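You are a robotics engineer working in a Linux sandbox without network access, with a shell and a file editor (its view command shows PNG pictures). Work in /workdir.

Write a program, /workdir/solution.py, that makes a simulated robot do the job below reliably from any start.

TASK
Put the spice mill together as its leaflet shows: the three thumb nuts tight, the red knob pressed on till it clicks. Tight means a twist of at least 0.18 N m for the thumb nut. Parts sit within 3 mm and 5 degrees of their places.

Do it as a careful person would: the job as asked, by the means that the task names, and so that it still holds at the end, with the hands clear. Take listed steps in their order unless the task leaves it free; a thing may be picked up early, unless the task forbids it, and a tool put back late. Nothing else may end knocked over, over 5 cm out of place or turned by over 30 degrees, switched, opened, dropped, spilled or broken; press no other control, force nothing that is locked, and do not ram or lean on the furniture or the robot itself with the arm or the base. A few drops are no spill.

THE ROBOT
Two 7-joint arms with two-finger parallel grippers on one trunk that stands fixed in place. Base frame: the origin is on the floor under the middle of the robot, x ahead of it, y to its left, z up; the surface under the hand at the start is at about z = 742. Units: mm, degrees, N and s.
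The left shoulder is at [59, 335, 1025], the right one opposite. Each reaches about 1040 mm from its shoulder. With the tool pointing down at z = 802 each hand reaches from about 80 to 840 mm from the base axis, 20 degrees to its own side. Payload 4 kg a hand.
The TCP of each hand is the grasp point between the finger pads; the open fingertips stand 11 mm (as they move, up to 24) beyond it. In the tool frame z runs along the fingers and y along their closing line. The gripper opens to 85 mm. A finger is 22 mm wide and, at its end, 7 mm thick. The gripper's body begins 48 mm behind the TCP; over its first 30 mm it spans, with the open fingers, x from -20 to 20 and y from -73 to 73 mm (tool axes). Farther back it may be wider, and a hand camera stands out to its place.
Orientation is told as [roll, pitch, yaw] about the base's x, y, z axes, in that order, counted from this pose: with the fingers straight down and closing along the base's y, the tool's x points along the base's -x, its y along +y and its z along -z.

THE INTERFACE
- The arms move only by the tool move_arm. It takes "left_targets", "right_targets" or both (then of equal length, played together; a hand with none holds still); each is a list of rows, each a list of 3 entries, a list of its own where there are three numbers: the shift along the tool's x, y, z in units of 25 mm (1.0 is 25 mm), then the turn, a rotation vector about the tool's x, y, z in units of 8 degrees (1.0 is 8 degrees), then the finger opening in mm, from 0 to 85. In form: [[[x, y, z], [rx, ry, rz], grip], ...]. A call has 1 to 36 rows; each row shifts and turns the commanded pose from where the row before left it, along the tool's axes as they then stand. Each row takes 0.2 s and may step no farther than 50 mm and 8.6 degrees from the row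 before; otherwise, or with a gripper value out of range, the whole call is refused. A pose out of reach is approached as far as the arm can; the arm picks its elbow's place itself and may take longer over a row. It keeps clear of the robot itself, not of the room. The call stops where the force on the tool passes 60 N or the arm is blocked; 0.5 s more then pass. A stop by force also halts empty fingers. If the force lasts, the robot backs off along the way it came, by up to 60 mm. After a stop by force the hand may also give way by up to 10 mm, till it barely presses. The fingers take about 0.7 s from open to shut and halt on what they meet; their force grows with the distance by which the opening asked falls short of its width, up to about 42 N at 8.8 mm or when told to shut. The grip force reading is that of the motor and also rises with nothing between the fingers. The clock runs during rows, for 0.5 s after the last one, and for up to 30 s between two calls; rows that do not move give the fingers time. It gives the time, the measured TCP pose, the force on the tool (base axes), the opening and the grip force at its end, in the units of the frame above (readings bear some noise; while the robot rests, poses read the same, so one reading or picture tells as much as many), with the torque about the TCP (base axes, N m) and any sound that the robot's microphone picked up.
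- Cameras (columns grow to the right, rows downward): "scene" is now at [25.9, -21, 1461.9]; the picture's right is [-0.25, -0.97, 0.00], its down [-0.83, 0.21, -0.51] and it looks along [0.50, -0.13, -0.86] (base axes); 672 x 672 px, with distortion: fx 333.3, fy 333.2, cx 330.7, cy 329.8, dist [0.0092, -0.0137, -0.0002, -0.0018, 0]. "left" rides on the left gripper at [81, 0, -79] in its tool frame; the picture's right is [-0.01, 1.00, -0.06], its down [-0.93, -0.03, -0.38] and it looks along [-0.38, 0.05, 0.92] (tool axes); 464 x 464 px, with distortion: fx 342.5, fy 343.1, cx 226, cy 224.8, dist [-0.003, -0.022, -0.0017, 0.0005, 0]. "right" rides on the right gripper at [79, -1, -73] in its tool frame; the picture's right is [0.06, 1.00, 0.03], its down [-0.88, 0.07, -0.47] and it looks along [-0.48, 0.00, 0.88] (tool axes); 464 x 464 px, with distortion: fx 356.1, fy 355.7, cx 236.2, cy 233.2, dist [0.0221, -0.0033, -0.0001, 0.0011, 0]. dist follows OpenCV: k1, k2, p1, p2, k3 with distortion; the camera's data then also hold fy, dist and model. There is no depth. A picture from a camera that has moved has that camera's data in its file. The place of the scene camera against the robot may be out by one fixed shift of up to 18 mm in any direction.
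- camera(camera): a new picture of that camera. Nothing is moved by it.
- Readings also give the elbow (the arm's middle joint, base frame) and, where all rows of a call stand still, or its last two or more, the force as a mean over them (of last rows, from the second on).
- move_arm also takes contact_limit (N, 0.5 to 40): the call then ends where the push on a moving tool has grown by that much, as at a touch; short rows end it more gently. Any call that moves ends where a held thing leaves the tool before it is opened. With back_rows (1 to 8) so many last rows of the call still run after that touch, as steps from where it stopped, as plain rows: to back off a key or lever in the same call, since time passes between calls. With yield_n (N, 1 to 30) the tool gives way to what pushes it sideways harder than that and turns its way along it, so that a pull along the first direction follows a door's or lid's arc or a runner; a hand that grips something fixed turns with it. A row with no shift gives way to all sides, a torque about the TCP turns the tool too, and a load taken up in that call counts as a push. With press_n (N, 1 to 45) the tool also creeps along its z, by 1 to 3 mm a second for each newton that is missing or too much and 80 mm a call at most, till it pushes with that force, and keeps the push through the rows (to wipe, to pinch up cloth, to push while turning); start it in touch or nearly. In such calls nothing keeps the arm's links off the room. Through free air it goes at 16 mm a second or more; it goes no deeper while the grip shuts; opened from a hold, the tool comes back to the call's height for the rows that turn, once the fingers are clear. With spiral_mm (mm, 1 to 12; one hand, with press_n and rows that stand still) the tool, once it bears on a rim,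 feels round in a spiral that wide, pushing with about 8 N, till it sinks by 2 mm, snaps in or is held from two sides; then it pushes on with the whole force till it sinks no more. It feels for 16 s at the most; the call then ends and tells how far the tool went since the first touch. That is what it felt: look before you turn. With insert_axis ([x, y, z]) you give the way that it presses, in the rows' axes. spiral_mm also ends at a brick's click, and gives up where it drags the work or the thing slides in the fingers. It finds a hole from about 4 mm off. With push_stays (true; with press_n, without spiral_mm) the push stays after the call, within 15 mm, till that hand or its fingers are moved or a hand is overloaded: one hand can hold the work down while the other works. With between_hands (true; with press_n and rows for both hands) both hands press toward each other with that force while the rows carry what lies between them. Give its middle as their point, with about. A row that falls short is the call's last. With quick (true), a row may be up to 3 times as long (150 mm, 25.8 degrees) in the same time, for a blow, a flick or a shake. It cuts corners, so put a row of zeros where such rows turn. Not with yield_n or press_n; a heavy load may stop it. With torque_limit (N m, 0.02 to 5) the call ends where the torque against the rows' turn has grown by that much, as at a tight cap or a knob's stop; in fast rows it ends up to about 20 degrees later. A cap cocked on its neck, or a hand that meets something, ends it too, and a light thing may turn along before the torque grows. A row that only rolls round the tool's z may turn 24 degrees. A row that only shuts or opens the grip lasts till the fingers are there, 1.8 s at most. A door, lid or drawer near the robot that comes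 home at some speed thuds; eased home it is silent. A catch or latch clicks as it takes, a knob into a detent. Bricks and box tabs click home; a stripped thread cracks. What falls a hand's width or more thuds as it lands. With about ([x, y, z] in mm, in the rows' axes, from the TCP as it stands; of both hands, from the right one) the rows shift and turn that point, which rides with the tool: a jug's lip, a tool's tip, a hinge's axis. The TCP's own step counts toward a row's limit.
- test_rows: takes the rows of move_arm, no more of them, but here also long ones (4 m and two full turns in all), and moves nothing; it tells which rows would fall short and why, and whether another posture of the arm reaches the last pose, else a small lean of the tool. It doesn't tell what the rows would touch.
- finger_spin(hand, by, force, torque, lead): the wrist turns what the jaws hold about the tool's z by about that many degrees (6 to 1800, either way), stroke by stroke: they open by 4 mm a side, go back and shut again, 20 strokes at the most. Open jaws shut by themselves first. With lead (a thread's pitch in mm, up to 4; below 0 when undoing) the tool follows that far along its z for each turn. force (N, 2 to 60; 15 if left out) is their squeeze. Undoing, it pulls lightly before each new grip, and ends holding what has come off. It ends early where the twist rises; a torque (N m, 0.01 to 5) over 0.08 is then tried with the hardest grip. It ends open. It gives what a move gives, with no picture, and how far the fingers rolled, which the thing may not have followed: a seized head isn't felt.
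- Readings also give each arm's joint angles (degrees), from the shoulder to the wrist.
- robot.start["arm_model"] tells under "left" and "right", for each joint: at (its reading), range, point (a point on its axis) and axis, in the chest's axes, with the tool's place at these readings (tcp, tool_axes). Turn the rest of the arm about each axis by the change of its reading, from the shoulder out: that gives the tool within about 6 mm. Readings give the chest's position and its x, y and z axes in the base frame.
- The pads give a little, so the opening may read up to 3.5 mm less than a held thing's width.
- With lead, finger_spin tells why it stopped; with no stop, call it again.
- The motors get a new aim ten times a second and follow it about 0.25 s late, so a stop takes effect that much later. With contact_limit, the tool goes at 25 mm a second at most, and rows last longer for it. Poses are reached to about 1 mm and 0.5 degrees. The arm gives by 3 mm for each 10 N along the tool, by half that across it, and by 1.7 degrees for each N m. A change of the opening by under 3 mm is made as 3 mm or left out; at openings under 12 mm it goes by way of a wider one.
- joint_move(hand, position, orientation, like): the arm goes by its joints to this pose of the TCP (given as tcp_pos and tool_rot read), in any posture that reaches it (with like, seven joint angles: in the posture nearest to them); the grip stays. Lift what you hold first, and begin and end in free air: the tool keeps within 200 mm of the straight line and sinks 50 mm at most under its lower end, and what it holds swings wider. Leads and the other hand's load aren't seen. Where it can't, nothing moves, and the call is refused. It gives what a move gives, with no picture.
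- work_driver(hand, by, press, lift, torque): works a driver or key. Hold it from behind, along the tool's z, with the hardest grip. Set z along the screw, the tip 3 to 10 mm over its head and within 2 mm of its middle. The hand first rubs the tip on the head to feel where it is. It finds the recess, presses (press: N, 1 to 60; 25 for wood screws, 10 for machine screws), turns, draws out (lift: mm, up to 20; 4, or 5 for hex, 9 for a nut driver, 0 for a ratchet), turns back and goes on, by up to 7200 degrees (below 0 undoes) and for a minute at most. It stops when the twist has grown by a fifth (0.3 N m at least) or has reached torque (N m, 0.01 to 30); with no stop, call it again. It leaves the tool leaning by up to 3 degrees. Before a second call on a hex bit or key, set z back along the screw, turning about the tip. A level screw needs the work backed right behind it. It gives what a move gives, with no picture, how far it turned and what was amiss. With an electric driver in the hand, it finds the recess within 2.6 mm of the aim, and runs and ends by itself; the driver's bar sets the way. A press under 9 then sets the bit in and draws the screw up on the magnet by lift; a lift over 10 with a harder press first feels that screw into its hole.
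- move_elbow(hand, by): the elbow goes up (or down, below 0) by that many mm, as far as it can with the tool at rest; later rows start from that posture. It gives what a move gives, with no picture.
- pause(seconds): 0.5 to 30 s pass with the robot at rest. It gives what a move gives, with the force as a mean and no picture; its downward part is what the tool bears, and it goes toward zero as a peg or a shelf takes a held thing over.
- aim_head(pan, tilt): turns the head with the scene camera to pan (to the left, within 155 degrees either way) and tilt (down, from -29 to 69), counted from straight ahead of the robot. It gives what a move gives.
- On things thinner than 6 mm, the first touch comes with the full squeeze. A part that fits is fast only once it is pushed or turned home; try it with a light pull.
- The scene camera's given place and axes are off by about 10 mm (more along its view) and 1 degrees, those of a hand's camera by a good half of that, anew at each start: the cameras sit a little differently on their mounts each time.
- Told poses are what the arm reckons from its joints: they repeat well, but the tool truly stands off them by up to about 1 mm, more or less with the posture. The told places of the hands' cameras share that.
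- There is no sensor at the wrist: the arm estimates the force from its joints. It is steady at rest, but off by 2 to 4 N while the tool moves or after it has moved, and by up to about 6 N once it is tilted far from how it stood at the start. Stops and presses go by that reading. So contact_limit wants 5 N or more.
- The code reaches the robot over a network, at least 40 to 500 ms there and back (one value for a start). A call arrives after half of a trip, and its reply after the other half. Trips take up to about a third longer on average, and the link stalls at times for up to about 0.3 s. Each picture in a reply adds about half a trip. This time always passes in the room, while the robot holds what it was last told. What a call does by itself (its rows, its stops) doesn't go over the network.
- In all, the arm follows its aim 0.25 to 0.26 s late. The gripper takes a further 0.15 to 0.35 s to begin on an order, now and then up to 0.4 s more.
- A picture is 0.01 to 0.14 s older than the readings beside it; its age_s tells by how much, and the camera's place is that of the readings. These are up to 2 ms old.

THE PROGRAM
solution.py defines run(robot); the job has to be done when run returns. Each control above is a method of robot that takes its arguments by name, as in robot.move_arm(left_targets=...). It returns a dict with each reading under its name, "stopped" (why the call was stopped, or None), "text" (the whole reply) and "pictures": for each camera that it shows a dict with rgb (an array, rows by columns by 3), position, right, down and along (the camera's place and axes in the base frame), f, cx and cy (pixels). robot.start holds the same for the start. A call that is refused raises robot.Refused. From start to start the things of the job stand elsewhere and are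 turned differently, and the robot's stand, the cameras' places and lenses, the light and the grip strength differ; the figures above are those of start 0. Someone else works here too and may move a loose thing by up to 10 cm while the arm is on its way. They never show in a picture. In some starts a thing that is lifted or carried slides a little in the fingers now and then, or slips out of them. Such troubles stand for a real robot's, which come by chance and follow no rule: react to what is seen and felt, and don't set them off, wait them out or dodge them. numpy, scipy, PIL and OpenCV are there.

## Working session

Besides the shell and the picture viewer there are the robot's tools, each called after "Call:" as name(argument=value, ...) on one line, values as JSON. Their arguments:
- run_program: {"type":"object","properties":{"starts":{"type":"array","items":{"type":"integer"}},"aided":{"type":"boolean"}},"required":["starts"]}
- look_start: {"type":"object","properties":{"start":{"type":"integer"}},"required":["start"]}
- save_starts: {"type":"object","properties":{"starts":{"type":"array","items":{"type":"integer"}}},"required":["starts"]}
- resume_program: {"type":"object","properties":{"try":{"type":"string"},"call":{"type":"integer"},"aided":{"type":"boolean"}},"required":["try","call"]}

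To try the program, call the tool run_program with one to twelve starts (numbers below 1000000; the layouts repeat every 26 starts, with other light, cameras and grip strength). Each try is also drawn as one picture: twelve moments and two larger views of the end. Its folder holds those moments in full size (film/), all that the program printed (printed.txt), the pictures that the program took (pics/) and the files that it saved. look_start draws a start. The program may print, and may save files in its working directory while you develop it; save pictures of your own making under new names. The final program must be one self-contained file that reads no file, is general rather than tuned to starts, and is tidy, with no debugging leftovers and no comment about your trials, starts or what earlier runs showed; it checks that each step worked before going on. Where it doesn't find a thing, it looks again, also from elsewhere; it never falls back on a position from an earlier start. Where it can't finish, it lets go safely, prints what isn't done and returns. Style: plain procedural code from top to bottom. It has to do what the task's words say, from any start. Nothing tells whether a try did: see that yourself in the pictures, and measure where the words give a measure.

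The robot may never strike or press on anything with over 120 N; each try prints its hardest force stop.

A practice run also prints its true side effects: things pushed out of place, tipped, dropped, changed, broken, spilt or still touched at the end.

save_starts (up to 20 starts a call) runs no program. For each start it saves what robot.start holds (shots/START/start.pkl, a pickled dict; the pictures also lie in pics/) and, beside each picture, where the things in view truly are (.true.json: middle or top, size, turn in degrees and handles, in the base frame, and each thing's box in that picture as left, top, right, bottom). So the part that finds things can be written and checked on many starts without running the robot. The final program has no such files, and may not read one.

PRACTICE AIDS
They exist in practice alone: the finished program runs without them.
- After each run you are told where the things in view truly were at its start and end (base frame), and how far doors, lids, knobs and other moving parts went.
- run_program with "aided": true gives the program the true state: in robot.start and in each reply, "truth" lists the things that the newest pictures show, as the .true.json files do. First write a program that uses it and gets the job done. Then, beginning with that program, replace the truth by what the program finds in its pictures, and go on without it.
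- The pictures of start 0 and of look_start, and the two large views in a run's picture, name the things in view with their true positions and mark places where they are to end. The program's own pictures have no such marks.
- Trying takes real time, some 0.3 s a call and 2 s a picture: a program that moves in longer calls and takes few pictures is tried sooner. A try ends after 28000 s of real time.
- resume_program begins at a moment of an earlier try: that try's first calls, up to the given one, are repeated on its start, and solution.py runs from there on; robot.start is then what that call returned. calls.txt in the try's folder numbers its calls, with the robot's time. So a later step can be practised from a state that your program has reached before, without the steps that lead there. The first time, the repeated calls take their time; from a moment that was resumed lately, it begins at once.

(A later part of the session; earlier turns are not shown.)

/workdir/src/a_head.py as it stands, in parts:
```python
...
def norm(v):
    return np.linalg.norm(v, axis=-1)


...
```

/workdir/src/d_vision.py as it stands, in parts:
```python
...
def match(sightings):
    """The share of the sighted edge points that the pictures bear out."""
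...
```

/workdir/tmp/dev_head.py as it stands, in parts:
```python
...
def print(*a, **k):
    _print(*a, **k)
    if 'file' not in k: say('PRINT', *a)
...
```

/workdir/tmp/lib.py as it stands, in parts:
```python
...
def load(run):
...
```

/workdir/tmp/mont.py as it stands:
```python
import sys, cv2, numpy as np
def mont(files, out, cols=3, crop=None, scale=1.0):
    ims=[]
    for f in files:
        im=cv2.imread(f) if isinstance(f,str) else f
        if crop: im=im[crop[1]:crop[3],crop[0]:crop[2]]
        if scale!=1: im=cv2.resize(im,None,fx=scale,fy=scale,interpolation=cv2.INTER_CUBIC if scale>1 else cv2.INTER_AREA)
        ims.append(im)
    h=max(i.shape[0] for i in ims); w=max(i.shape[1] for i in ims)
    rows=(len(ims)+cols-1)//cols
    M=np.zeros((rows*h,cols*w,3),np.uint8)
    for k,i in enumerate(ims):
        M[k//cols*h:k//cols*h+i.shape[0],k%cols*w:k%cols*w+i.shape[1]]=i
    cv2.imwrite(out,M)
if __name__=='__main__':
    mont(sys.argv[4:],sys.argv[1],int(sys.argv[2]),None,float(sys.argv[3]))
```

Call:
run_program(starts=[0,1,3,5,6,7,10,12], aided=true)

```text
start 0: the program ran to its end; ended at 420 s after 226 calls; force stops 0; side effects: none; picture: runs/026_start0/film.png
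truly, at the start (base frame, mm): spice mill body middle [662.0, -45.0, 816.0], turned -82.0 degrees; mill drawer middle [559.0, 178.0, 758.0], turned -6.0 degrees; grinding ring middle [470.0, -278.0, 751.0], turned -78.0 degrees; grinding cone middle [726.0, 165.0, 756.0], turned 158.0 degrees; brass hopper middle [776.0, 0.0, 768.0], turned 109.0 degrees; spindle sleeve middle [636.0, 95.0, 761.0], turned 107.0 degrees; hopper cover middle [461.0, -14.0, 751.0], turned -44.0 degrees; crank middle [586.0, -216.0, 753.0], turned -121.0 degrees; thumb nut middle [604.0, -301.0, 749.0], turned 150.0 degrees; thumb nut middle [500.0, -156.0, 749.0], turned -10.0 degrees; thumb nut middle [573.0, -377.0, 749.0], turned -157.0 degrees; crank knob middle [720.0, 119.0, 754.0], turned -111.0 degrees; red napkin middle [702.0, 405.0, 767.0], its own corners [[750.0, 496.0, 743.0], [680.0, 435.0, 742.0], [686.0, 292.0, 742.0], [756.0, 444.0, 742.0]], 17% lying open
truly, at the end (base frame, mm): spice mill body middle [590.0, -42.0, 816.0], turned -80.0 degrees; mill drawer middle [568.0, -45.0, 766.0], turned -79.0 degrees; grinding ring middle [470.0, -278.0, 751.0], turned -78.0 degrees; grinding cone middle [726.0, 165.0, 756.0], turned 158.0 degrees; brass hopper middle [776.0, 0.0, 768.0], turned 109.0 degrees; spindle sleeve middle [636.0, 95.0, 761.0], turned 107.0 degrees; hopper cover middle [443.0, 115.0, 751.0], turned -45.0 degrees; crank middle [586.0, -216.0, 753.0], turned -121.0 degrees; thumb nut middle [604.0, -301.0, 749.0], turned 150.0 degrees; thumb nut middle [500.0, -156.0, 749.0], turned -10.0 degrees; thumb nut middle [573.0, -377.0, 749.0], turned -157.0 degrees; crank knob middle [720.0, 119.0, 754.0], turned -111.0 degrees; charcoal basket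 middle [422.0, -739.0, 767.0], turned -38.0 degrees; red napkin middle [702.0, 405.0, 767.0], its own corners [[750.0, 496.0, 743.0], [680.0, 435.0, 742.0], [686.0, 292.0, 742.0], [756.0, 444.0, 742.0]], 17% lying open; pepper skewer middle [630.0, -702.0, 756.0], turned -89.0 degrees; mince skewer middle [630.0, -750.0, 756.0], turned -89.0 degrees
Setback: the drawer is not in the fingers
Setback: the drawer sticks
Setback: the drawer sticks
Setback: the drawer sticks
Setback: the drawer sticks
Setback: the drawer sticks
Setback: the drawer sticks
Setback: the drawer sticks
Stopped at shutting the drawer: it went wrong too often. Not done: shutting the drawer, fitting the ring, fitting the cone, fitting the sleeve, fitting the hopper, putting the first nut on, tightening the first nut, putting the second nut on, tightening the second nut, fitting the cover, fitting the crank, putting the top nut on, tightening the top nut, putting the knob on, pressing the knob till it clicks, checking that the top nut is still tight

start 1: the program ran to its end; ended at 2478 s after 854 calls; force stops 0; side effects: none; picture: runs/026_start1/film.png
truly, at the start (base frame, mm): spice mill body middle [720.0, 88.0, 810.0], turned 2.0 degrees; mill drawer middle [587.0, 338.0, 754.0], turned 105.0 degrees; grinding ring middle [613.0, -322.0, 747.0], turned -21.0 degrees; grinding cone middle [450.0, 28.0, 753.0], turned -68.0 degrees; brass hopper middle [713.0, -89.0, 764.0], turned -4.0 degrees; spindle sleeve middle [672.0, 194.0, 757.0], turned -34.0 degrees; hopper cover middle [628.0, 245.0, 747.0], turned 134.0 degrees; crank middle [532.0, -149.0, 749.0], turned -140.0 degrees; thumb nut middle [657.0, -260.0, 745.0], turned 12.0 degrees; thumb nut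 middle [764.0, -157.0, 745.0], turned 30.0 degrees; thumb nut middle [537.0, 55.0, 745.0], turned -77.0 degrees; crank knob middle [767.0, 209.0, 750.0], turned 14.0 degrees
truly, at the end (base frame, mm): spice mill body middle [584.0, 93.0, 810.0], turned 2.0 degrees; mill drawer middle [584.0, 90.0, 762.0], turned 2.0 degrees; brass hopper middle [584.0, 103.0, 821.0], turned 1.0 degrees; hopper cover middle [583.0, 102.0, 850.0], turned 168.0 degrees; crank middle [620.0, 102.0, 870.0], turned -1.0 degrees; thumb nut middle [646.0, 104.0, 807.0], turned -5.0 degrees; thumb nut middle [584.0, 102.0, 876.0], turned 110.0 degrees; thumb nut middle [522.0, 100.0, 807.0], turned -12.0 degrees; crank knob middle [658.0, 101.0, 883.0], turned 92.0 degrees; red napkin middle [706.0, 473.0, 763.0], its own corners [[744.0, 570.0, 740.0], [681.0, 501.0, 739.0], [704.0, 360.0, 739.0], [756.0, 519.0, 739.0]], 17% lying open; charcoal basket middle [565.0, -736.0, 764.0], turned -84.0 degrees; pepper skewer middle [717.0, -650.0, 754.0], turned -80.0 degrees; mince skewer middle [725.0, -697.0, 754.0], turned -80.0 degrees; oblong plate middle [725.0, -697.0, 742.0], turned -80.0 degrees; chicken skewer middle [747.0, -750.0, 754.0], turned -84.0 degrees
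Setback: the right hand did not get where it should: stopped in row 12 (right hand): the held thing left the tool; the commanded pose is now the measured one
Setback: the left hand did not get where it should: stopped in row 13 (left hand): the held thing left the tool; the commanded pose is now the measured one
Setback: the nut is not in the fingers
Setback: the right hand did not get where it should: stopped in row 6 (right hand): the held thing left the tool; the commanded pose is now the measured one
The mill is put together: the three nuts are tight and the knob has clicked.

start 3: the program ran to its end; ended at 361 s after 184 calls; force stops 0; side effects: none; picture: runs/026_start3/film.png
truly, at the start (base frame, mm): spice mill body middle [518.0, 89.0, 816.0], turned 4.0 degrees; mill drawer middle [504.0, 333.0, 754.0], turned 71.0 degrees; grinding ring middle [546.0, -121.0, 745.0], turned 72.0 degrees; grinding cone middle [551.0, 201.0, 751.0], turned -172.0 degrees; brass hopper middle [733.0, -67.0, 764.0], turned 54.0 degrees; spindle sleeve middle [772.0, 78.0, 757.0], turned -73.0 degrees; hopper cover middle [754.0, 170.0, 746.0], turned 97.0 degrees; crank middle [605.0, -58.0, 747.0], turned 121.0 degrees; thumb nut middle [781.0, -246.0, 743.0], turned 105.0 degrees; thumb nut middle [631.0, -202.0, 743.0], turned 64.0 degrees; thumb nut middle [601.0, 354.0, 743.0], turned -172.0 degrees; crank knob middle [769.0, 276.0, 749.0], turned 40.0 degrees
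truly, at the end (base frame, mm): spice mill body middle [518.0, 89.0, 816.0], turned 4.0 degrees; mill drawer middle [519.0, 86.0, 762.0], turned 4.0 degrees; grinding ring middle [546.0, -121.0, 745.0], turned 72.0 degrees; grinding cone middle [551.0, 201.0, 751.0], turned -172.0 degrees; brass hopper middle [733.0, -67.0, 764.0], turned 54.0 degrees; spindle sleeve middle [772.0, 78.0, 757.0], turned -73.0 degrees; hopper cover middle [754.0, 170.0, 746.0], turned 97.0 degrees; crank middle [442.0, -188.0, 747.0], turned -164.0 degrees; thumb nut middle [781.0, -246.0, 743.0], turned 105.0 degrees; thumb nut middle [631.0, -202.0, 743.0], turned 64.0 degrees; thumb nut middle [601.0, 354.0, 743.0], turned -172.0 degrees; crank knob middle [769.0, 276.0, 749.0], turned 40.0 degrees; red napkin middle [660.0, 528.0, 761.0], its own corners [[696.0, 625.0, 738.0], [634.0, 555.0, 737.0], [659.0, 414.0, 737.0], [709.0, 574.0, 737.0]], 17% lying open; charcoal basket middle [553.0, -718.0, 760.0], turned -76.0 degrees; pepper skewer middle [726.0, -609.0, 751.0], turned -62.0 degrees; mince skewer middle [749.0, -652.0, 751.0], turned -62.0 degrees
Setback: the drawer sticks
Setback: the drawer sticks
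Setback: the drawer sticks
Setback: the drawer sticks
Setback: the drawer sticks
Setback: the drawer sticks
Setback: the drawer sticks
Stopped at shutting the drawer: it went wrong too often. Not done: shutting the drawer, fitting the ring, fitting the cone, fitting the sleeve, fitting the hopper, putting the first nut on, tightening the first nut, putting the second nut on, tightening the second nut, fitting the cover, fitting the crank, putting the top nut on, tightening the top nut, putting the knob on, pressing the knob till it clicks, checking that the top nut is still tight

start 5: the program ran to its end; ended at 2205 s after 701 calls; force stops 0; side effects: none; picture: runs/026_start5/film.png
truly, at the start (base frame, mm): spice mill body middle [687.0, -89.0, 827.0], turned 81.0 degrees; mill drawer middle [606.0, 121.0, 765.0], turned -95.0 degrees; grinding ring middle [516.0, -91.0, 757.0], turned -91.0 degrees; grinding cone middle [797.0, -158.0, 763.0], turned 119.0 degrees; brass hopper middle [383.0, -212.0, 776.0], turned -135.0 degrees; spindle sleeve middle [832.0, 38.0, 768.0], turned 19.0 degrees; hopper cover middle [720.0, 76.0, 758.0], turned -136.0 degrees; crank middle [747.0, -365.0, 759.0], turned 100.0 degrees; thumb nut middle [642.0, -244.0, 755.0], turned -39.0 degrees; thumb nut middle [575.0, 273.0, 755.0], turned 118.0 degrees; thumb nut middle [559.0, -282.0, 755.0], turned 179.0 degrees; crank knob middle [677.0, 207.0, 760.0], turned -154.0 degrees; red napkin middle [773.0, 358.0, 773.0], its own corners [[824.0, 448.0, 749.0], [752.0, 389.0, 748.0], [754.0, 246.0, 748.0], [829.0, 396.0, 748.0]], 17% lying open
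truly, at the end (base frame, mm): spice mill body middle [543.0, -112.0, 827.0], turned 69.0 degrees; mill drawer middle [547.0, -113.0, 773.0], turned 69.0 degrees; brass hopper middle [534.0, -108.0, 839.0], turned -111.0 degrees; hopper cover middle [534.0, -108.0, 871.0], turned -143.0 degrees; crank middle [549.0, -72.0, 894.0], turned 66.0 degrees; thumb nut middle [558.0, -44.0, 824.0], turned 126.0 degrees; thumb nut middle [534.0, -108.0, 900.0], turned 30.0 degrees; thumb nut middle [509.0, -172.0, 824.0], turned -109.0 degrees; crank knob middle [566.0, -34.0, 908.0], turned 81.0 degrees; charcoal basket middle [483.0, -760.0, 773.0], turned -82.0 degrees; pepper skewer middle [634.0, -805.0, 763.0], turned -49.0 degrees; red napkin middle [773.0, 358.0, 773.0], its own corners [[824.0, 448.0, 749.0], [752.0, 389.0, 748.0], [754.0, 246.0, 748.0], [829.0, 396.0, 748.0]], 17% lying open
Setback: the knob is no longer where it was
The mill is put together: the three nuts are tight and the knob has clicked.

start 6: the program ran to its end; ended at 476 s after 251 calls; force stops 0; side effects: none; picture: runs/026_start6/film.png
truly, at the start (base frame, mm): spice mill body middle [630.0, -9.0, 813.0], turned -86.0 degrees; mill drawer middle [363.0, 261.0, 752.0], turned -134.0 degrees; grinding ring middle [510.0, 24.0, 744.0], turned -45.0 degrees; grinding cone middle [544.0, 211.0, 750.0], turned 52.0 degrees; brass hopper middle [742.0, -271.0, 763.0], turned -70.0 degrees; spindle sleeve middle [722.0, 164.0, 755.0], turned 116.0 degrees; hopper cover middle [650.0, 271.0, 744.0], turned -133.0 degrees; crank middle [753.0, 36.0, 746.0], turned -78.0 degrees; thumb nut middle [741.0, -120.0, 742.0], turned -77.0 degrees; thumb nut middle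 [479.0, 101.0, 742.0], turned 160.0 degrees; thumb nut middle [512.0, -46.0, 742.0], turned -39.0 degrees; crank knob middle [627.0, 191.0, 747.0], turned 146.0 degrees; red napkin middle [648.0, 442.0, 759.0], its own corners [[685.0, 539.0, 736.0], [622.0, 469.0, 735.0], [647.0, 328.0, 735.0], [698.0, 488.0, 735.0]], 17% lying open
truly, at the end (base frame, mm): spice mill body middle [616.0, -141.0, 813.0], turned -89.0 degrees; mill drawer middle [591.0, -141.0, 760.0], turned -89.0 degrees; grinding ring middle [510.0, 24.0, 744.0], turned -45.0 degrees; grinding cone middle [544.0, 211.0, 750.0], turned 52.0 degrees; brass hopper middle [748.0, -388.0, 763.0], turned -69.0 degrees; spindle sleeve middle [722.0, 164.0, 755.0], turned 116.0 degrees; hopper cover middle [650.0, 271.0, 744.0], turned -133.0 degrees; crank middle [753.0, 36.0, 746.0], turned -78.0 degrees; thumb nut middle [741.0, -120.0, 742.0], turned -77.0 degrees; thumb nut middle [479.0, 101.0, 742.0], turned 160.0 degrees; thumb nut middle [512.0, -46.0, 742.0], turned -39.0 degrees; crank knob middle [627.0, 191.0, 747.0], turned 146.0 degrees; red napkin middle [648.0, 442.0, 759.0], its own corners [[685.0, 539.0, 736.0], [622.0, 469.0, 735.0], [647.0, 328.0, 735.0], [698.0, 488.0, 735.0]], 17% lying open; charcoal basket middle [520.0, -769.0, 760.0], turned -84.0 degrees; pepper skewer middle [711.0, -692.0, 750.0], turned -86.0 degrees; mince skewer middle [697.0, -733.0, 750.0], turned -84.0 degrees
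Setback: the body is not where it should be
Setback: the drawer sticks
Setback: the drawer sticks
Setback: the drawer sticks
Setback: the drawer sticks
Setback: the drawer sticks
Setback: the drawer sticks
Setback: the drawer sticks
Stopped at shutting the drawer: it went wrong too often. Not done: shutting the drawer, fitting the ring, fitting the cone, fitting the sleeve, fitting the hopper, putting the first nut on, tightening the first nut, putting the second nut on, tightening the second nut, fitting the cover, fitting the crank, putting the top nut on, tightening the top nut, putting the knob on, pressing the knob till it clicks, checking that the top nut is still tight

start 7: the program ran to its end; ended at 487 s after 246 calls; force stops 0; side effects: none; picture: runs/026_start7/film.png
truly, at the start (base frame, mm): spice mill body middle [705.0, 24.0, 806.0], turned 165.0 degrees; mill drawer middle [493.0, -44.0, 748.0], turned -69.0 degrees; grinding ring middle [620.0, -288.0, 740.0], turned -105.0 degrees; grinding cone middle [680.0, -146.0, 746.0], turned -172.0 degrees; brass hopper middle [790.0, -285.0, 758.0], turned -117.0 degrees; spindle sleeve middle [770.0, 111.0, 751.0], turned -23.0 degrees; hopper cover middle [726.0, 193.0, 740.0], turned -81.0 degrees; crank middle [501.0, -222.0, 742.0], turned -68.0 degrees; thumb nut middle [628.0, -226.0, 738.0], turned -100.0 degrees; thumb nut middle [626.0, -89.0, 738.0], turned -63.0 degrees; thumb nut middle [545.0, 177.0, 738.0], turned -145.0 degrees; crank knob middle [501.0, 63.0, 743.0], turned 81.0 degrees
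truly, at the end (base frame, mm): spice mill body middle [593.0, 46.0, 806.0], turned 167.0 degrees; mill drawer middle [592.0, 49.0, 756.0], turned 167.0 degrees; grinding ring middle [620.0, -288.0, 740.0], turned -105.0 degrees; grinding cone middle [680.0, -146.0, 746.0], turned -172.0 degrees; brass hopper middle [790.0, -285.0, 758.0], turned -117.0 degrees; spindle sleeve middle [770.0, 111.0, 751.0], turned -23.0 degrees; hopper cover middle [726.0, 193.0, 740.0], turned -81.0 degrees; crank middle [501.0, -222.0, 742.0], turned -68.0 degrees; thumb nut middle [628.0, -226.0, 738.0], turned -100.0 degrees; thumb nut middle [626.0, -89.0, 738.0], turned -63.0 degrees; thumb nut middle [545.0, 177.0, 738.0], turned -145.0 degrees; crank knob middle [440.0, 178.0, 748.0], turned 81.0 degrees; red napkin middle [720.0, 403.0, 756.0], its own corners [[766.0, 496.0, 733.0], [697.0, 432.0, 732.0], [708.0, 290.0, 732.0], [774.0, 444.0, 732.0]], 17% lying open; charcoal basket middle [469.0, -820.0, 755.0], turned -105.0 degrees; pepper skewer middle [674.0, -761.0, 746.0], turned -95.0 degrees; mince skewer middle [669.0, -809.0, 746.0], turned -95.0 degrees
Setback: the drawer does not go in
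Setback: the drawer sticks
Setback: the drawer sticks
Setback: the drawer sticks
Setback: the drawer sticks
Setback: the drawer sticks
Setback: the drawer sticks
Setback: the drawer sticks
Stopped at shutting the drawer: it went wrong too often. Not done: shutting the drawer, fitting the ring, fitting the cone, fitting the sleeve, fitting the hopper, putting the first nut on, tightening the first nut, putting the second nut on, tightening the second nut, fitting the cover, fitting the crank, putting the top nut on, tightening the top nut, putting the knob on, pressing the knob till it clicks, checking that the top nut is still tight

start 10: the program ran to its end; ended at 2262 s after 1036 calls; force stops 0; side effects: none; picture: runs/026_start10/film.png
truly, at the start (base frame, mm): spice mill body middle [674.0, -140.0, 817.0], turned 81.0 degrees; mill drawer middle [546.0, 20.0, 758.0], turned -93.0 degrees; grinding ring middle [629.0, 102.0, 750.0], turned -93.0 degrees; grinding cone middle [715.0, 41.0, 756.0], turned -153.0 degrees; brass hopper middle [650.0, -428.0, 769.0], turned 14.0 degrees; spindle sleeve middle [749.0, 141.0, 761.0], turned -11.0 degrees; hopper cover middle [542.0, -177.0, 751.0], turned -73.0 degrees; crank middle [506.0, -406.0, 752.0], turned 83.0 degrees; thumb nut middle [631.0, -269.0, 748.0], turned -44.0 degrees; thumb nut middle [467.0, -301.0, 748.0], turned -52.0 degrees; thumb nut middle [581.0, -254.0, 748.0], turned -46.0 degrees; crank knob middle [454.0, -110.0, 753.0], turned 73.0 degrees; red napkin middle [662.0, 348.0, 766.0], its own corners [[710.0, 440.0, 743.0], [640.0, 378.0, 742.0], [646.0, 236.0, 742.0], [716.0, 388.0, 742.0]], 17% lying open
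truly, at the end (base frame, mm): spice mill body middle [551.0, -123.0, 817.0], turned 79.0 degrees; brass hopper middle [541.0, -120.0, 829.0], turned 78.0 degrees; hopper cover middle [542.0, -121.0, 860.0], turned 101.0 degrees; crank middle [550.0, -82.0, 876.0], turned 79.0 degrees; thumb nut middle [529.0, -185.0, 814.0], turned -31.0 degrees; thumb nut middle [452.0, -306.0, 754.0], turned -70.0 degrees; thumb nut middle [555.0, -56.0, 814.0], turned -114.0 degrees; crank knob middle [454.0, -110.0, 753.0], turned 73.0 degrees; red napkin middle [662.0, 348.0, 766.0], its own corners [[710.0, 440.0, 743.0], [640.0, 378.0, 742.0], [646.0, 236.0, 742.0], [716.0, 388.0, 742.0]], 17% lying open; pepper skewer middle [570.0, -758.0, 756.0], turned -87.0 degrees; mince skewer middle [572.0, -806.0, 756.0], turned -87.0 degrees; oblong plate middle [572.0, -806.0, 745.0], turned -87.0 degrees; chicken skewer middle [575.0, -854.0, 756.0], turned -87.0 degrees; charcoal basket middle [375.0, -855.0, 767.0], turned -112.0 degrees
Setback: the cover is not in the fingers
Setback: the nut is not in the fingers
Setback: the right hand did not get where it should: out of reach
Setback: the right hand did not get where it should: out of reach
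Setback: the right hand did not get where it should: out of reach
Setback: the right hand did not get where it should: out of reach
Setback: the right hand did not get where it should: out of reach
Setback: the right hand did not get where it should: out of reach
Stopped at putting the top nut on: it went wrong too often. Not done: putting the top nut on, tightening the top nut, putting the knob on, pressing the knob till it clicks, checking that the top nut is still tight

start 12: the program ran to its end; ended at 422 s after 222 calls; force stops 0; side effects: none; picture: runs/026_start12/film.png
truly, at the start (base frame, mm): spice mill body middle [685.0, -140.0, 829.0], turned -92.0 degrees; mill drawer middle [523.0, 2.0, 766.0], turned -112.0 degrees; grinding ring middle [409.0, -330.0, 757.0], turned 169.0 degrees; grinding cone middle [727.0, 60.0, 763.0], turned 109.0 degrees; brass hopper middle [681.0, -350.0, 777.0], turned 177.0 degrees; spindle sleeve middle [535.0, 62.0, 769.0], turned -114.0 degrees; hopper cover middle [677.0, 101.0, 758.0], turned -97.0 degrees; crank middle [555.0, -143.0, 759.0], turned -119.0 degrees; thumb nut middle [627.0, 27.0, 755.0], turned 56.0 degrees; thumb nut middle [380.0, 38.0, 755.0], turned -59.0 degrees; thumb nut middle [470.0, -175.0, 755.0], turned -60.0 degrees; crank knob middle [718.0, 185.0, 760.0], turned 39.0 degrees; red napkin middle [712.0, 327.0, 772.0], its own corners [[763.0, 417.0, 749.0], [691.0, 358.0, 748.0], [694.0, 215.0, 748.0], [768.0, 365.0, 748.0]], 17% lying open
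truly, at the end (base frame, mm): spice mill body middle [660.0, -193.0, 829.0], turned -94.0 degrees; mill drawer middle [637.0, -192.0, 774.0], turned -94.0 degrees; grinding ring middle [409.0, -330.0, 757.0], turned 169.0 degrees; grinding cone middle [727.0, 60.0, 763.0], turned 109.0 degrees; brass hopper middle [681.0, -350.0, 777.0], turned 177.0 degrees; spindle sleeve middle [535.0, 62.0, 769.0], turned -114.0 degrees; hopper cover middle [677.0, 101.0, 758.0], turned -97.0 degrees; crank middle [445.0, 136.0, 759.0], turned -59.0 degrees; thumb nut middle [627.0, 27.0, 755.0], turned 56.0 degrees; thumb nut middle [380.0, 38.0, 755.0], turned -59.0 degrees; thumb nut middle [470.0, -175.0, 755.0], turned -60.0 degrees; crank knob middle [718.0, 185.0, 760.0], turned 39.0 degrees; pepper skewer middle [561.0, -796.0, 762.0], turned -79.0 degrees; red napkin middle [712.0, 327.0, 772.0], its own corners [[763.0, 417.0, 749.0], [691.0, 358.0, 748.0], [694.0, 215.0, 748.0], [768.0, 365.0, 748.0]], 17% lying open; charcoal basket middle [402.0, -851.0, 771.0], turned -92.0 degrees; mince skewer middle [582.0, -841.0, 762.0], turned -92.0 degrees
Setback: the drawer sticks
Setback: the drawer sticks
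Setback: the drawer sticks
Setback: the drawer sticks
Setback: the drawer sticks
Setback: the drawer sticks
Setback: the drawer sticks
Stopped at shutting the drawer: it went wrong too often. Not done: shutting the drawer, fitting the ring, fitting the cone, fitting the sleeve, fitting the hopper, putting the first nut on, tightening the first nut, putting the second nut on, tightening the second nut, fitting the cover, fitting the crank, putting the top nut on, tightening the top nut, putting the knob on, pressing the knob till it clicks, checking that the top nut is still tight
```

```bash
cd /workdir; sort -k2 -n -r tmp/mem.txt | head -2; for d in runs/026_*; do echo "== $d"; grep -h "PRINT\|Error\|END" $d/log.txt | cut -c1-220; grep DONE $d/log.txt | tail -1; done
```

```text
bash: line 189: setsid: command not found
== runs/026_start0
 112  209 PRINT Setback: the drawer is not in the fingers
 155  283 PRINT Setback: the drawer sticks
 168  306 PRINT Setback: the drawer sticks
 178  326 PRINT Setback: the drawer sticks
 189  348 PRINT Setback: the drawer sticks
 200  371 PRINT Setback: the drawer sticks
 211  392 PRINT Setback: the drawer sticks
 221  411 PRINT Setback: the drawer sticks
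 221  411 PRINT Stopped at shutting the drawer: it went wrong too often. Not done: shutting the drawer, fitting the ring, fitting the cone, fitting the sleeve, fitting the hopper, putting the first nut on, tightening the
 226  420 END mill drawer [ -0.9 -32.9  25.3] 1.0 0
 226  420 END grinding ring [ 218.6 -174.5    9.8] 2.0 0
 226  420 END grinding cone [-186.3  165.6   15. ] -122.0 0
 226  420 END brass hopper [ -9.4 186.8  27.4] -171.0 0
 226  420 END spindle sleeve [-131.2   61.4   20.2] -173.0 0
 226  420 END hopper cover [-186.2 -131.4    9.8] 35.0 0
 226  420 END crank [176.4 -45.3  11.9] -41.0 0
 226  420 END thumb nut [266.1 -42.2   7.8] -130.0 0
 226  420 END thumb nut [  99.9 -122.1    7.8] 70.0 0
 226  420 END thumb nut [337.9 -87.4   7.8] -77.0 0
 226  420 END crank knob [-140.5  151.2   12.9] -31.0 81
 147  263 DONE start_drawer
== runs/026_start1
 220  431 PRINT Setback: the right hand did not get where it should: stopped in row 12 (right hand): the held thing left the tool; the commanded pose is now the measured one
 413 1148 PRINT Setback: the left hand did not get where it should: stopped in row 13 (left hand): the held thing left the tool; the commanded pose is now the measured one
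 433 1180 PRINT Setback: the nut is not in the fingers
 597 1625 PRINT Setback: the right hand did not get where it should: stopped in row 6 (right hand): the held thing left the tool; the commanded pose is now the measured one
 850 2470 PRINT The mill is put together: the three nuts are tight and the knob has clicked.
 854 2478 END mill drawer [ -0.1 -13.3  25. ] 0.0 0
 854 2478 END brass hopper [ 0.4  0.8 88.9] -1.0 0
 854 2478 END hopper cover [ -0.7  -0.2 120.4] 166.0 0
 854 2478 END crank [ 39.3  -1.6 142. ] -3.0 0
 854 2478 END thumb nut [67.6 -0.4 73.7] -7.0 180
 854 2478 END thumb nut [  0.3  -0.2 148.6] 108.0 0
 854 2478 END thumb nut [-66.9  -0.1  73.7] -14.0 0
 854 2478 END crank knob [ 80.5  -4.1 156.1] 90.0 0
 850 2470 DONE tighten 0
== runs/026_start10
  99  198 PRINT Setback: the cover is not in the fingers
 531 1412 PRINT Setback: the nut is not in the fingers
 611 1548 PRINT Setback: the right hand did not get where it should: out of reach
 696 1689 PRINT Setback: the right hand did not get where it should: out of reach
 778 1827 PRINT Setback: the right hand did not get where it should: out of reach
 860 1966 PRINT Setback: the right hand did not get where it should: out of reach
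 944 2106 PRINT Setback: the right hand did not get where it should: out of reach
1029 2248 PRINT Setback: the right hand did not get where it should: out of reach
1029 2248 PRINT Stopped at putting the top nut on: it went wrong too often. Not done: putting the top nut on, tightening the top nut, putting the knob on, pressing the knob till it clicks, checking that the top nut is st
1036 2262 END mill drawer [  0.6 -13.   24.9] 0.0 0
1036 2262 END brass hopper [ 1.1  0.6 89.3] -1.0 0
1036 2262 END hopper cover [  0.3  -0.6 120.9] 22.0 0
1036 2262 END crank [ 40.9  -1.  137.3] 0.0 10
1036 2262 END thumb nut [-66.5  -0.   73.9] -110.0 0
1036 2262 END thumb nut [-202.9   53.6   12.6] -149.0 90
1036 2262 END thumb nut [68.  -0.9 73.9] 167.0 0
1036 2262 END crank knob [-5.9 89.9 11.6] -6.0 81
 521 1392 DONE stack crank
== runs/026_start12
 156  291 PRINT Setback: the drawer sticks
 167  312 PRINT Setback: the drawer sticks
 177  332 PRINT Setback: the drawer sticks
 188  354 PRINT Setback: the drawer sticks
 198  375 PRINT Setback: the drawer sticks
 208  395 PRINT Setback: the drawer sticks
 218  416 PRINT Setback: the drawer sticks
 218  416 PRINT Stopped at shutting the drawer: it went wrong too often. Not done: shutting the drawer, fitting the ring, fitting the cone, fitting the sleeve, fitting the hopper, putting the first nut on, tightening the
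 222  422 END mill drawer [  0.6 -31.8  24.9] 0.0 0
 222  422 END grinding ring [ 146.  -238.1    8.8] -97.0 0
 222  422 END grinding cone [-243.4   36.6   14.5] -157.0 0
 222  422 END brass hopper [146.9  20.2  27.8] -89.0 0
 222  422 END spindle sleeve [-232.6 -144.9   20.2] -20.0 0
 222  422 END hopper cover [-278.8  -13.4    9.8] -3.0 0
 222  422 END crank [-296.6 -234.8   10.7] 35.0 0
 222  422 END thumb nut [-205.6  -55.7    6.9] 150.0 0
 222  422 END thumb nut [-199.7 -289.8    6.9] 35.0 0
 222  422 END thumb nut [  -4.5 -190.7    6.9] 34.0 0
 222  422 END crank knob [-360.9   19.8   11.7] 133.0 81
 147  270 DONE start_drawer
== runs/026_start3
 120  218 PRINT Setback: the drawer sticks
 130  241 PRINT Setback: the drawer sticks
 140  264 PRINT Setback: the drawer sticks
 150  286 PRINT Setback: the drawer sticks
 160  308 PRINT Setback: the drawer sticks
 170  331 PRINT Setback: the drawer sticks
 180  353 PRINT Setback: the drawer sticks
 180  353 PRINT Stopped at shutting the drawer: it went wrong too often. Not done: shutting the drawer, fitting the ring, fitting the cone, fitting the sleeve, fitting the hopper, putting the first nut on, tightening the
 184  361 END mill drawer [  0.8 -13.   24.7] 0.0 0
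 184  361 END grinding ring [  12.9 -214.8    8.2] 68.0 0
 184  361 END grinding cone [39.5 96.  14. ] -176.0 0
 184  361 END brass hopper [ 197.2 -175.3   26.6] 50.0 0
 184  361 END spindle sleeve [244.7 -37.8  19.8] -77.0 0
 184  361 END hopper cover [233.5  52.3   9.2] 93.0 0
 184  361 END crank [ -92.2 -272.5   10.2] -168.0 0
 184  361 END thumb nut [ 231.5 -351.5    6.3] 101.0 0
 184  361 END thumb nut [  89.5 -298.8    6.3] 60.0 0
 184  361 END thumb nut [ 98.1 240.5   6.3] -176.0 0
 184  361 END crank knob [255.2 153.7  12.1] 36.0 81
 112  200 DONE start_drawer
== runs/026_start5
 638 2013 PRINT Setback: the knob is no longer where it was
 697 2195 PRINT The mill is put together: the three nuts are tight and the knob has clicked.
 701 2204 END mill drawer [  0.5 -14.   24.3] 0.0 0
 701 2204 END brass hopper [ 0.5 -0.4 88.7] -180.0 0
 701 2204 END hopper cover [  0.5  -0.4 120. ] 148.0 0
 701 2204 END crank [ 38.6  -1.5 142.4] -3.0 0
 701 2204 END thumb nut [67.3  0.1 74.1] 57.0 0
 701 2204 END thumb nut [  0.5  -0.4 148.3] -39.0 0
 701 2204 END thumb nut [-66.6   0.   74.1] -178.0 0
 701 2204 END crank knob [ 79.2  -3.7 156.1] 12.0 0
 697 2195 DONE tighten 0
== runs/026_start6
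 139  258 PRINT Setback: the body is not where it should be
 180  335 PRINT Setback: the drawer sticks
 191  357 PRINT Setback: the drawer sticks
 202  379 PRINT Setback: the drawer sticks
 213  401 PRINT Setback: the drawer sticks
 224  423 PRINT Setback: the drawer sticks
 235  445 PRINT Setback: the drawer sticks
 246  467 PRINT Setback: the drawer sticks
 246  467 PRINT Stopped at shutting the drawer: it went wrong too often. Not done: shutting the drawer, fitting the ring, fitting the cone, fitting the sleeve, fitting the hopper, putting the first nut on, tightening the
 251  475 END mill drawer [ -0.4 -34.4  25.2] 0.0 0
 251  475 END grinding ring [-163.  -110.7    9.6] 44.0 0
 251  475 END grinding cone [-345.   -74.3   15.5] 141.0 0
 251  475 END brass hopper [243.5 114.7  28.2] 20.0 0
 251  475 END spindle sleeve [-296.1   98.7   20.3] -155.0 0
 251  475 END hopper cover [-401.8   30.2    9.6] -44.0 0
 251  475 END crank [-170.5  126.8   11.6] 11.0 0
 251  475 END thumb nut [-18.4 112.4   7.6] 12.0 0
 251  475 END thumb nut [-238.7 -139.7    7.6] -111.0 0
 251  475 END thumb nut [ -94.6 -110.     7.6] 50.0 0
 251  475 END crank knob [-324.1    6.4   12.5] -125.0 81
 172  319 DONE start_drawer
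== runs/026_start7
 141  259 PRINT Setback: the drawer does not go in
 182  340 PRINT Setback: the drawer sticks
 192  364 PRINT Setback: the drawer sticks
 202  386 PRINT Setback: the drawer sticks
 212  410 PRINT Setback: the drawer sticks
 222  433 PRINT Setback: the drawer sticks
 232  456 PRINT Setback: the drawer sticks
 242  479 PRINT Setback: the drawer sticks
 242  479 PRINT Stopped at shutting the drawer: it went wrong too often. Not done: shutting the drawer, fitting the ring, fitting the cone, fitting the sleeve, fitting the hopper, putting the first nut on, tightening the
 246  487 END mill drawer [  1.7 -12.8  25.7] 0.0 0
 246  487 END grinding ring [-104.1  317.8    9.2] 88.0 0
 246  487 END grinding cone [-131.4  162.    15.4] 21.0 0
 246  487 END brass hopper [-273.5  275.6   27.7] 76.0 0
 246  487 END spindle sleeve [-162.  -115.9   20.5] 170.0 0
 246  487 END hopper cover [ -99.1 -187.7    9.2] 112.0 0
 246  487 END crank [ 30.1 279.3  11.3] 125.0 0
 246  487 END thumb nut [-97.8 254.    7.2] 93.0 0
 246  487 END thumb nut [-64.2 117.4   7.2] 130.0 0
 246  487 END thumb nut [  78.3 -129.9    7.2] 48.0 0
 246  487 END crank knob [ 183.5 -106.7   17.5] -86.0 0
 174  323 DONE start_drawer
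```

```bash
cd /workdir && for s in 0 1 3 5 6 7 10 12; do echo "== $s $(grep -h 'drawer short' runs/026_start$s/log.txt | awk '{printf "%s ", $NF}')  grip $(awk '{for(i=1;i<=NF;i++) if($i=="open") print $(i+2)}' runs/026_start$s/joints.txt | sort -n | tail -1)"; c=$(grep -h 'drawer short' runs/026_start$s/log.txt | head -1 | awk '{print $1}'); grep "^$c " runs/026_start$s/joints.txt | cut -c1-60; done; grep -v "fit\|move_elbow\|checkpoint\|contact_limit" runs/026_start5/log.txt | sed "s/finger_spin {'hand': //; s/'force': 60, //; s/, 'lead': 1.0}//; s/the twist at the wrist rose to the torque asked for/TWIST/" | cut -c1-130 | sed -n '12,400p' | awk '/nut gap|end gap|DONE|TWIST|knob|heard|spiral/ {print; next} {printf "."}'
```

```text
== 0 28.29 25.84 27.34 26.38 21.14 25.06 27.59   grip 42.3
153 move_arm l [499 -58 783] [   0    0 -170] [ 52  53  21  
== 1 1.4   grip 29.6
132 move_arm l [591  34 781] [ 0  0 94] [ 24  56 -10  68  10
== 3 1.89 1.78 1.85 1.85 1.92 1.72 2.08   grip 44.5
118 move_arm l [523  24 781] [ 0  0 94] [ 21  52 -22  82  22
== 5 1.0   grip 23.6
141 move_arm r [ 606 -134  794] [  0   0 160] [ 26  51  11  
== 6 25.19 24.87 24.71 24.88 24.92 24.9 24.84   grip 24.5
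178 move_arm r [ 527 -141  778] [   0    0 -179] [ 20  45  -
== 7 2.14 2.36 1.8 1.63 2.0 2.03 1.84   grip 33.6
180 move_arm l [605 106 774] [   0    1 -103] [ 32  55  19  
== 10 -0.01   grip 31.6
170 move_arm r [ 613 -134  784] [  0   0 169] [ 28  53  17  
== 12 23.3 23.3 23.09 23.1 23.32 22.92 22.6   grip 37.4
154 move_arm r [ 572 -189  792] [  0   0 176] [ 29  47  23  
 229  503 DONE stack sleeve
. 253  548 DONE stack hopper
 286  606 DONE set_nut -67.0
 289  611 nut gap 7.91 0.69
 298  651 nut gap 7.17 0.66
 303  685 nut gap 5.54 0.67
 308  719 nut gap 4.28 0.6
 315  755 nut gap 2.36 0.66
 323  793 nut gap 1.79 0.63
 328  818 nut gap 1.81 0.66
 340  851 nut gap 1.87 0.64
 346  880    > 'right', 'by': 70, 'torque': 0.3 fingers rolled: 1.0 | strokes: 2 | stopped: TWIST [-0.3, 0.8, -3.7]
.. 352  924    > 'right', 'by': 70, 'torque': 0.295 fingers rolled: 17.0 | strokes: 2 | stopped: TWIST [1.7, 0.8, -2.9]
...... 366 1039    > 'right', 'by': 70, 'torque': 0.268 fingers rolled: 22.0 | strokes: 2 | stopped: TWIST [-1.1, -0.7, -3.5]
. 370 1072    > 'right', 'by': 45, 'torque': 0.268 fingers rolled: 2.0 | strokes: 2 | stopped: TWIST [-1.1, 1.1, -3.5]
 372 1088 end gap 1.97 0.64
 373 1091 DONE tighten -67.0
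 399 1136    > move_arm {'press_n': 8, 'spiral_mm': 3, 'insert_axis': [0.006981260297961548, -0.001745285833477174, 0.999974107655
 404 1160 DONE set_nut 67.0
 407 1165 nut gap 8.36 0.68
 414 1203 nut gap 6.63 0.63
 420 1239 nut gap 5.22 0.64
 425 1273 nut gap 3.29 0.61
 432 1308 nut gap 1.68 0.6
 436 1331 nut gap 1.45 0.57
 439 1345 nut gap 1.35 0.6
 443 1361 nut gap 1.65 0.59
...... 461 1460    > 'right', 'by': 70, 'torque': 0.268 fingers rolled: 23.0 | strokes: 2 | stopped: TWIST [0.8, 0.0, -2.4]
. 465 1485    > 'right', 'by': 45, 'torque': 0.268 fingers rolled: 1.0 | strokes: 2 | stopped: TWIST [-0.1, -1.1, -3.3]
 467 1501 end gap 1.45 0.53
 468 1503 DONE tighten 67.0
. 496 1556 DONE stack cover
. 521 1607 DONE stack crank
 558 1671 DONE set_nut 0
 562 1685 nut gap 8.46 0.61
 572 1735 nut gap 5.58 0.67
 579 1781 nut gap 3.1 0.66
 586 1822 nut gap 1.47 0.67
 590 1835 nut gap 1.4 0.66
 598 1854 nut gap 1.43 0.67
 603 1869 nut gap 1.32 0.66
. 608 1906    > 'right', 'by': 116, 'torque': 0.295 fingers rolled: 32.0 | strokes: 2 | stopped: TWIST [-0.4, 0.8, -2.5]
. 612 1932    > 'right', 'by': 45, 'torque': 0.295 fingers rolled: 1.0 | strokes: 2 | stopped: TWIST [0.1, 1.4, -2.1]
 614 1946 end gap 1.11 0.6
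 615 1949 DONE tighten 0
 638 2013 PRINT Setback: the knob is no longer where it was
 664 2064    > move_arm {'press_n': 17} heard: snap [-4.4, 6.0, 15.7]
 664 2066 knob left 1.22
 666 2070 DONE set_knob
 666 2070 DONE click_knob
 670 2082 nut gap 1.95 0.63
 678 2108 nut gap 1.15 0.67
. 690 2154    > 'right', 'by': 116, 'torque': 0.295 fingers rolled: 2.0 | strokes: 2 | stopped: TWIST [-0.5, 0.5, -3.4]
. 694 2178    > 'right', 'by': 45, 'torque': 0.295 fingers rolled: 1.0 | strokes: 2 | stopped: TWIST [0.8, 0.6, -3.0]
 696 2193 end gap 1.09 0.66
 697 2195 DONE tighten 0
 697 2195 PRINT The mill is put together: the three nuts are tight and the knob has clicked.
....... 701 2204 END crank knob [ 79.2  -3.7 156.1] 12.0 0
```

```bash
cd /workdir && cat >> tmp/lib.py <<'EOF'
def fits(run):
    out=[]; f=open(run+'/fits.pkl','rb')
    while True:
        try: out.append(pickle.load(f))
        except EOFError: return out
EOF
cat > tmp/t6.py <<'EOF'
from lib import *
for s in (1,5,10):
    last=None
    for f in fits('/workdir/runs/026_start%d'%s):
        g=lambda k:[(t['yaw'],t['tilt']) for t in f['truth'] if t['name'].endswith(k)]
        b,c=g('body'),g('crank')
        if b and c and (b,c)!=last:
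            last=(b,c); print(s,f['views'][-1][0],f['who'],f['kind'],b,c)
EOF
cd tmp; python3 t6.py; cd ..; for s in 1 5 10; do grep " gap [a-z]" runs/026_start$s/log.txt | awk '{printf "%s %s %s | ", $4,$5,$6}'; echo; done; sed -n '/^ 52[0-9] /,/^ 61[0-9] /p' runs/026_start10/log.txt | cut -c1-250 | head -30; sed -n '/^60[5-9] /p;/^61[0-3] /p' runs/026_start10/joints.txt | cut -c1-170
```

```text
1 71 grasp nut [(2.0, 0)] [(-140.0, 0)]
1 100 slide_body body [(5.0, 0)] [(-140.0, 0)]
1 164 gap_under ring [(3.0, 0)] [(-140.0, 0)]
1 324 gap_under nut [(2.0, 0)] [(-140.0, 0)]
1 578 measure_hold crank [(2.0, 0)] [(3.0, 1)]
1 584 gap_under crank [(2.0, 0)] [(2.0, 10)]
1 673 gap_under nut [(2.0, 0)] [(2.0, 9)]
1 682 gap_under nut [(2.0, 0)] [(0.0, 0)]
1 744 gap_under nut [(2.0, 0)] [(-1.0, 0)]
5 72 grasp ring [(81.0, 0)] [(100.0, 0)]
5 109 slide_body body [(69.0, 0)] [(100.0, 0)]
5 513 measure_hold crank [(69.0, 0)] [(69.0, 0)]
5 521 gap_under crank [(69.0, 0)] [(69.0, 10)]
5 579 gap_under nut [(69.0, 0)] [(67.0, 6)]
5 586 gap_under nut [(69.0, 0)] [(67.0, 0)]
5 696 gap_under nut [(69.0, 0)] [(66.0, 0)]
10 75 grasp drawer [(81.0, 0)] [(83.0, 0)]
10 140 slide_body body [(79.0, 0)] [(83.0, 0)]
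10 513 measure_hold crank [(79.0, 0)] [(79.0, 0)]
10 521 gap_under crank [(79.0, 0)] [(79.0, 10)]
ring 8.94 0.3 | cone 5.61 0.52 | sleeve -1.62 0.38 | hopper 0.43 0.62 | cover 0.48 0.55 | crank 2.14 0.37 | 
ring 10.34 0.22 | cone 2.01 0.44 | sleeve -1.07 0.41 | hopper 0.85 0.63 | cover 0.28 0.61 | crank -0.47 0.41 | 
ring 0.26 0.64 | cone 1.9 0.5 | sleeve -1.78 0.41 | hopper 0.74 0.73 | cover 0.85 0.66 | crank 0.44 0.45 | 
 521 1392   fit 85 gap_under crank 0.45 [0.09 0.03 0.04] [-0.   -0.   -0.18] true [-0.2  0.9 -4.3] tilt 10
 521 1392 gap crank 0.44 0.45
 521 1392 checkpoint 14
 521 1392 DONE stack crank
 523 1400    > move_elbow {'hand': 'right', 'by': 16.39129528979106}  [0.0, 0.0, -0.6]
 524 1401   fit 86 grasp nut 0.74 [-0.02  0.08 -0.02] [0. 0. 0.] true [-0.2 -0.4  0.8] tilt 0
 527 1405   fit 87 grasp nut 0.79 [-0.05  0.    0.15] [ 0.  0. -0.] true [-0.1 -0.4  0.7] tilt 0
 531 1410    > move_arm {} stopped in row 6 (right hand): the held thing left the tool; the commanded pose is now the measured one [-1.0, -1.0, -1.5]
 531 1412 PRINT Setback: the nut is not in the fingers
 534 1416    > move_elbow {'hand': 'right', 'by': 14.567325231831092}  [0.2, -0.6, -1.4]
 538 1426    > move_elbow {'hand': 'right', 'by': 10.416849524430518}  [-0.9, -0.4, -0.7]
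 541 1430    > move_elbow {'hand': 'right', 'by': 10.213046837950515}  [0.8, -1.1, -0.6]
 544 1436    > move_elbow {'hand': 'right', 'by': 17.509013118419716}  [0.6, -1.0, -0.3]
 554 1454    > move_elbow {'hand': 'left', 'by': 11.645392627921183}  [-0.9, -0.7, 0.1]
 557 1458    > move_elbow {'hand': 'left', 'by': 10.0}  [0.7, -1.3, -0.6]
 560 1463    > move_elbow {'hand': 'left', 'by': 27.260499380820875}  [1.0, -1.0, -0.5]
 562 1468    > move_elbow {'hand': 'right', 'by': 10.0}  [-0.4, -1.3, -1.7]
 567 1475    > move_elbow {'hand': 'right', 'by': 16.476301605738627}  [0.5, 0.0, -0.8]
 570 1479    > move_elbow {'hand': 'right', 'by': 18.349615147827308}  [-0.1, -0.5, -1.5]
 573 1484    > move_elbow {'hand': 'right', 'by': 11.005420555206001}  [0.8, -0.6, -1.7]
 576 1488    > move_elbow {'hand': 'right', 'by': 12.405801779402282}  [-0.1, -0.7, -0.9]
 579 1495    > move_elbow {'hand': 'right', 'by': 41.520052546025454}  [0.7, -0.2, -0.7]
 581 1500    > move_elbow {'hand': 'left', 'by': 12.188030513428203}  [0.5, -0.7, 1.1]
 586 1507    > move_elbow {'hand': 'left', 'by': 13.46533444339093}  [0.4, -0.5, -0.8]
 589 1511    > move_elbow {'hand': 'left', 'by': 18.51437227735869}  [0.7, -0.9, -1.4]
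 592 1516    > move_elbow {'hand': 'left', 'by': 10.190024215533413}  [1.1, -0.7, 0.2]
 595 1520    > move_elbow {'hand': 'left', 'by': 34.329041988651625}  [1.1, -1.2, 0.6]
 598 1526    > move_elbow {'hand': 'left', 'by': 39.05835742584509}  [0.6, -0.6, -0.8]
 600 1531    > move_elbow {'hand': 'right', 'by': 18.31653552107764}  [0.5, -0.7, -0.5]
 603 1536    > move_elbow {'hand': 'right', 'by': 15.148660060947122}  [0.4, -0.4, -1.0]
605 move_arm r [ 596 -208  962] [   0   24 -180] [170 -25 147 101  35  38 -42] off [153 -48 147   1  22   4 -16] 481 open 85.1 0.0 F [0.2, -0.5, -0.9] 
606 move_elbow r [ 596 -207  962] [   0   24 -180] [172 -25 149 101  33  38 -41] off [154 -48 149   1  21   3 -14] 481 open 85.1 0.0 F [0.6, -0.1, -1.4] 
608 move_arm r [596 -48 962] [   0   24 -180] [175 -49 108  88  72  72 -78] off [140 -80 108   2  52  27 -31] 545 open 85.1 0.0 F [-0.3, -0.1, -0.5] 
609 move_elbow r [596 -48 962] [   0   24 -180] [175 -49 108  88  71  71 -78] off [140 -80 108   2  52  26 -31] 545 open 85.1 0.0 F [-0.3, -0.1, -0.5] 
611 move_arm r [395 -48 964] [  0  24 180] [ 175  -38   94  115   67   74 -107] off [122 -52  94   2  38  31 -33] 417 open 85.1 0.0 F [0.3, -0.3, -1.1] 
612 move_elbow l [ 480  520 1021] [  0   0 180] [ -5  23  28  84 -11  75  35] off [ 18   1  28   1 -11   1  11] 552 open 85.1 0.1 F [0.9, 0.3, -0.4] 
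613 move_arm r [395 -48 964] [  0  24 180] [ 175  -38   94  115   67   74 -107] off [122 -53  94   2  38  31 -33] 418 open 85.1 0.1 F [0.3, -0.4, -1.4] 
```

```bash
cd /workdir && cat > tmp/held.py <<'EOF'
import re,sys,numpy as np
for run in sys.argv[1:]:
    prev=None; print('==',run)
    for l in open(run+'/joints.txt'):
        m=re.match(r'(\d+) (\w+) (\w) (\[.*?\]) (\[.*?\]).*open ([\d.-]+) ([\d.-]+) F (\[.*?\]) ?(?:(\w+) \[(.*?)\] tilt (\S+) yaw (\S+))?',l)
        if not m[9]:
            if prev and prev[3]>10 and float(m[6])<prev[4]-4: print('  GONE',m[1],prev[0],m[4])
            prev=None; continue
        p=np.array(m[10].split(),float); cur=(m[9],p,m[11],float(m[7]),float(m[6]),m[4],m[1])
        if prev and prev[0]==cur[0] and prev[3]>10 and cur[4]<prev[4]+3 and (np.linalg.norm(p-prev[1])>2.2 or (cur[0]!='knob' and abs(float(cur[2])-float(prev[2]))>2)):
            print('  ',m[1],cur[0],prev[5],'->',m[4],m[5],prev[1],'->',p,'tilt',prev[2],cur[2],'open',prev[4],cur[4],'grip',prev[3],cur[3])
        prev=cur
EOF
python3 tmp/held.py runs/026_start*
```

```text
== runs/026_start0
   79 cover [461 -15 806] -> [443 114 800] [  0   0 180] [ 0.  -0.9 24.5] -> [ 0.3  0.1 27.4] tilt 0 1 open 25.9 25.9 grip 41.9 42.1
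== runs/026_start1
   160 ring [578 102 829] -> [573 102 826] [  0  28 169] [-0.6 -0.4 20.8] -> [-0.8 -0.6 21.2] tilt 1 5 open 36.3 36.3 grip 29.1 28.8
   220 hopper [711 -96 821] -> [619  18 879] [   0   28 -105] [-6.6 -1.  27.8] -> [-61.6  11.5  97.2] tilt 0 0 open 54.0 42.0 grip 29.5 0.0
   413 nut [495 -89 795] -> [558   7 828] [  0   0 106] [ 1.5  0.2 19.7] -> [11.4 11.  83.1] tilt 0 0 open 23.1 12.0 grip 28.8 0.1
   433 nut [551  -5 765] -> [551  -5 796] [  0   0 105] [ 1.6  0.1 19.8] -> [-26.   15.4  49.7] tilt 0 175 open 23.7 12.0 grip 29.3 0.1
   597 nut [ 758 -159  797] -> [ 687 -122  794] [   0   13 -142] [ 0.5 -1.4 22.7] -> [14.6 38.1 53.5] tilt 0 0 open 23.1 12.0 grip 28.9 0.0
== runs/026_start10
   494 cover [ 541 -117  930] -> [ 541 -118  899] [  0  10 109] [-0.8  0.3 25.9] -> [-1.1  0.6 26.1] tilt 0 3 open 27.2 27.2 grip 31.2 31.1
   531 nut [ 468 -300  769] -> [ 467 -300  799] [ 0  0 90] [ 0.5  0.5 21.2] -> [ 5.2 14.8 45.4] tilt 0 90 open 25.3 12.8 grip 30.7 0.1
== runs/026_start12
== runs/026_start3
== runs/026_start5
   167 ring [ 536 -115  846] -> [ 534 -118  843] [  0  28 -96] [-2.3  0.4 21.4] -> [-1.9  0.2 21.8] tilt 1 6 open 40.9 40.9 grip 23.3 22.6
== runs/026_start6
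   157 drawer [350 274 795] -> [ 568 -142  953] [   0   12 -180] [15.1 -0.  16.3] -> [14.7 -0.  17.5] tilt 0 3 open 59.6 59.6 grip 24.3 23.7
== runs/026_start7
   143 drawer [614 152 769] -> [437 -89 786] [ -3 -10  36] [-14.5   0.9  17. ] -> [-12.8  -0.2  16.5] tilt 0 3 open 56.9 56.3 grip 32.4 33.0
   144 drawer [437 -89 786] -> [ 425 -104  786] [  0 -12  21] [-12.8  -0.2  16.5] -> [-13.9  -0.6  16.1] tilt 3 0 open 56.3 56.3 grip 33.0 33.4
   164 drawer [ 425 -104  790] -> [602  90 939] [   0  -12 -103] [-14.2  -1.2  15.6] -> [-15.4   0.2  17. ] tilt 0 0 open 56.3 56.3 grip 33.2 32.9
```

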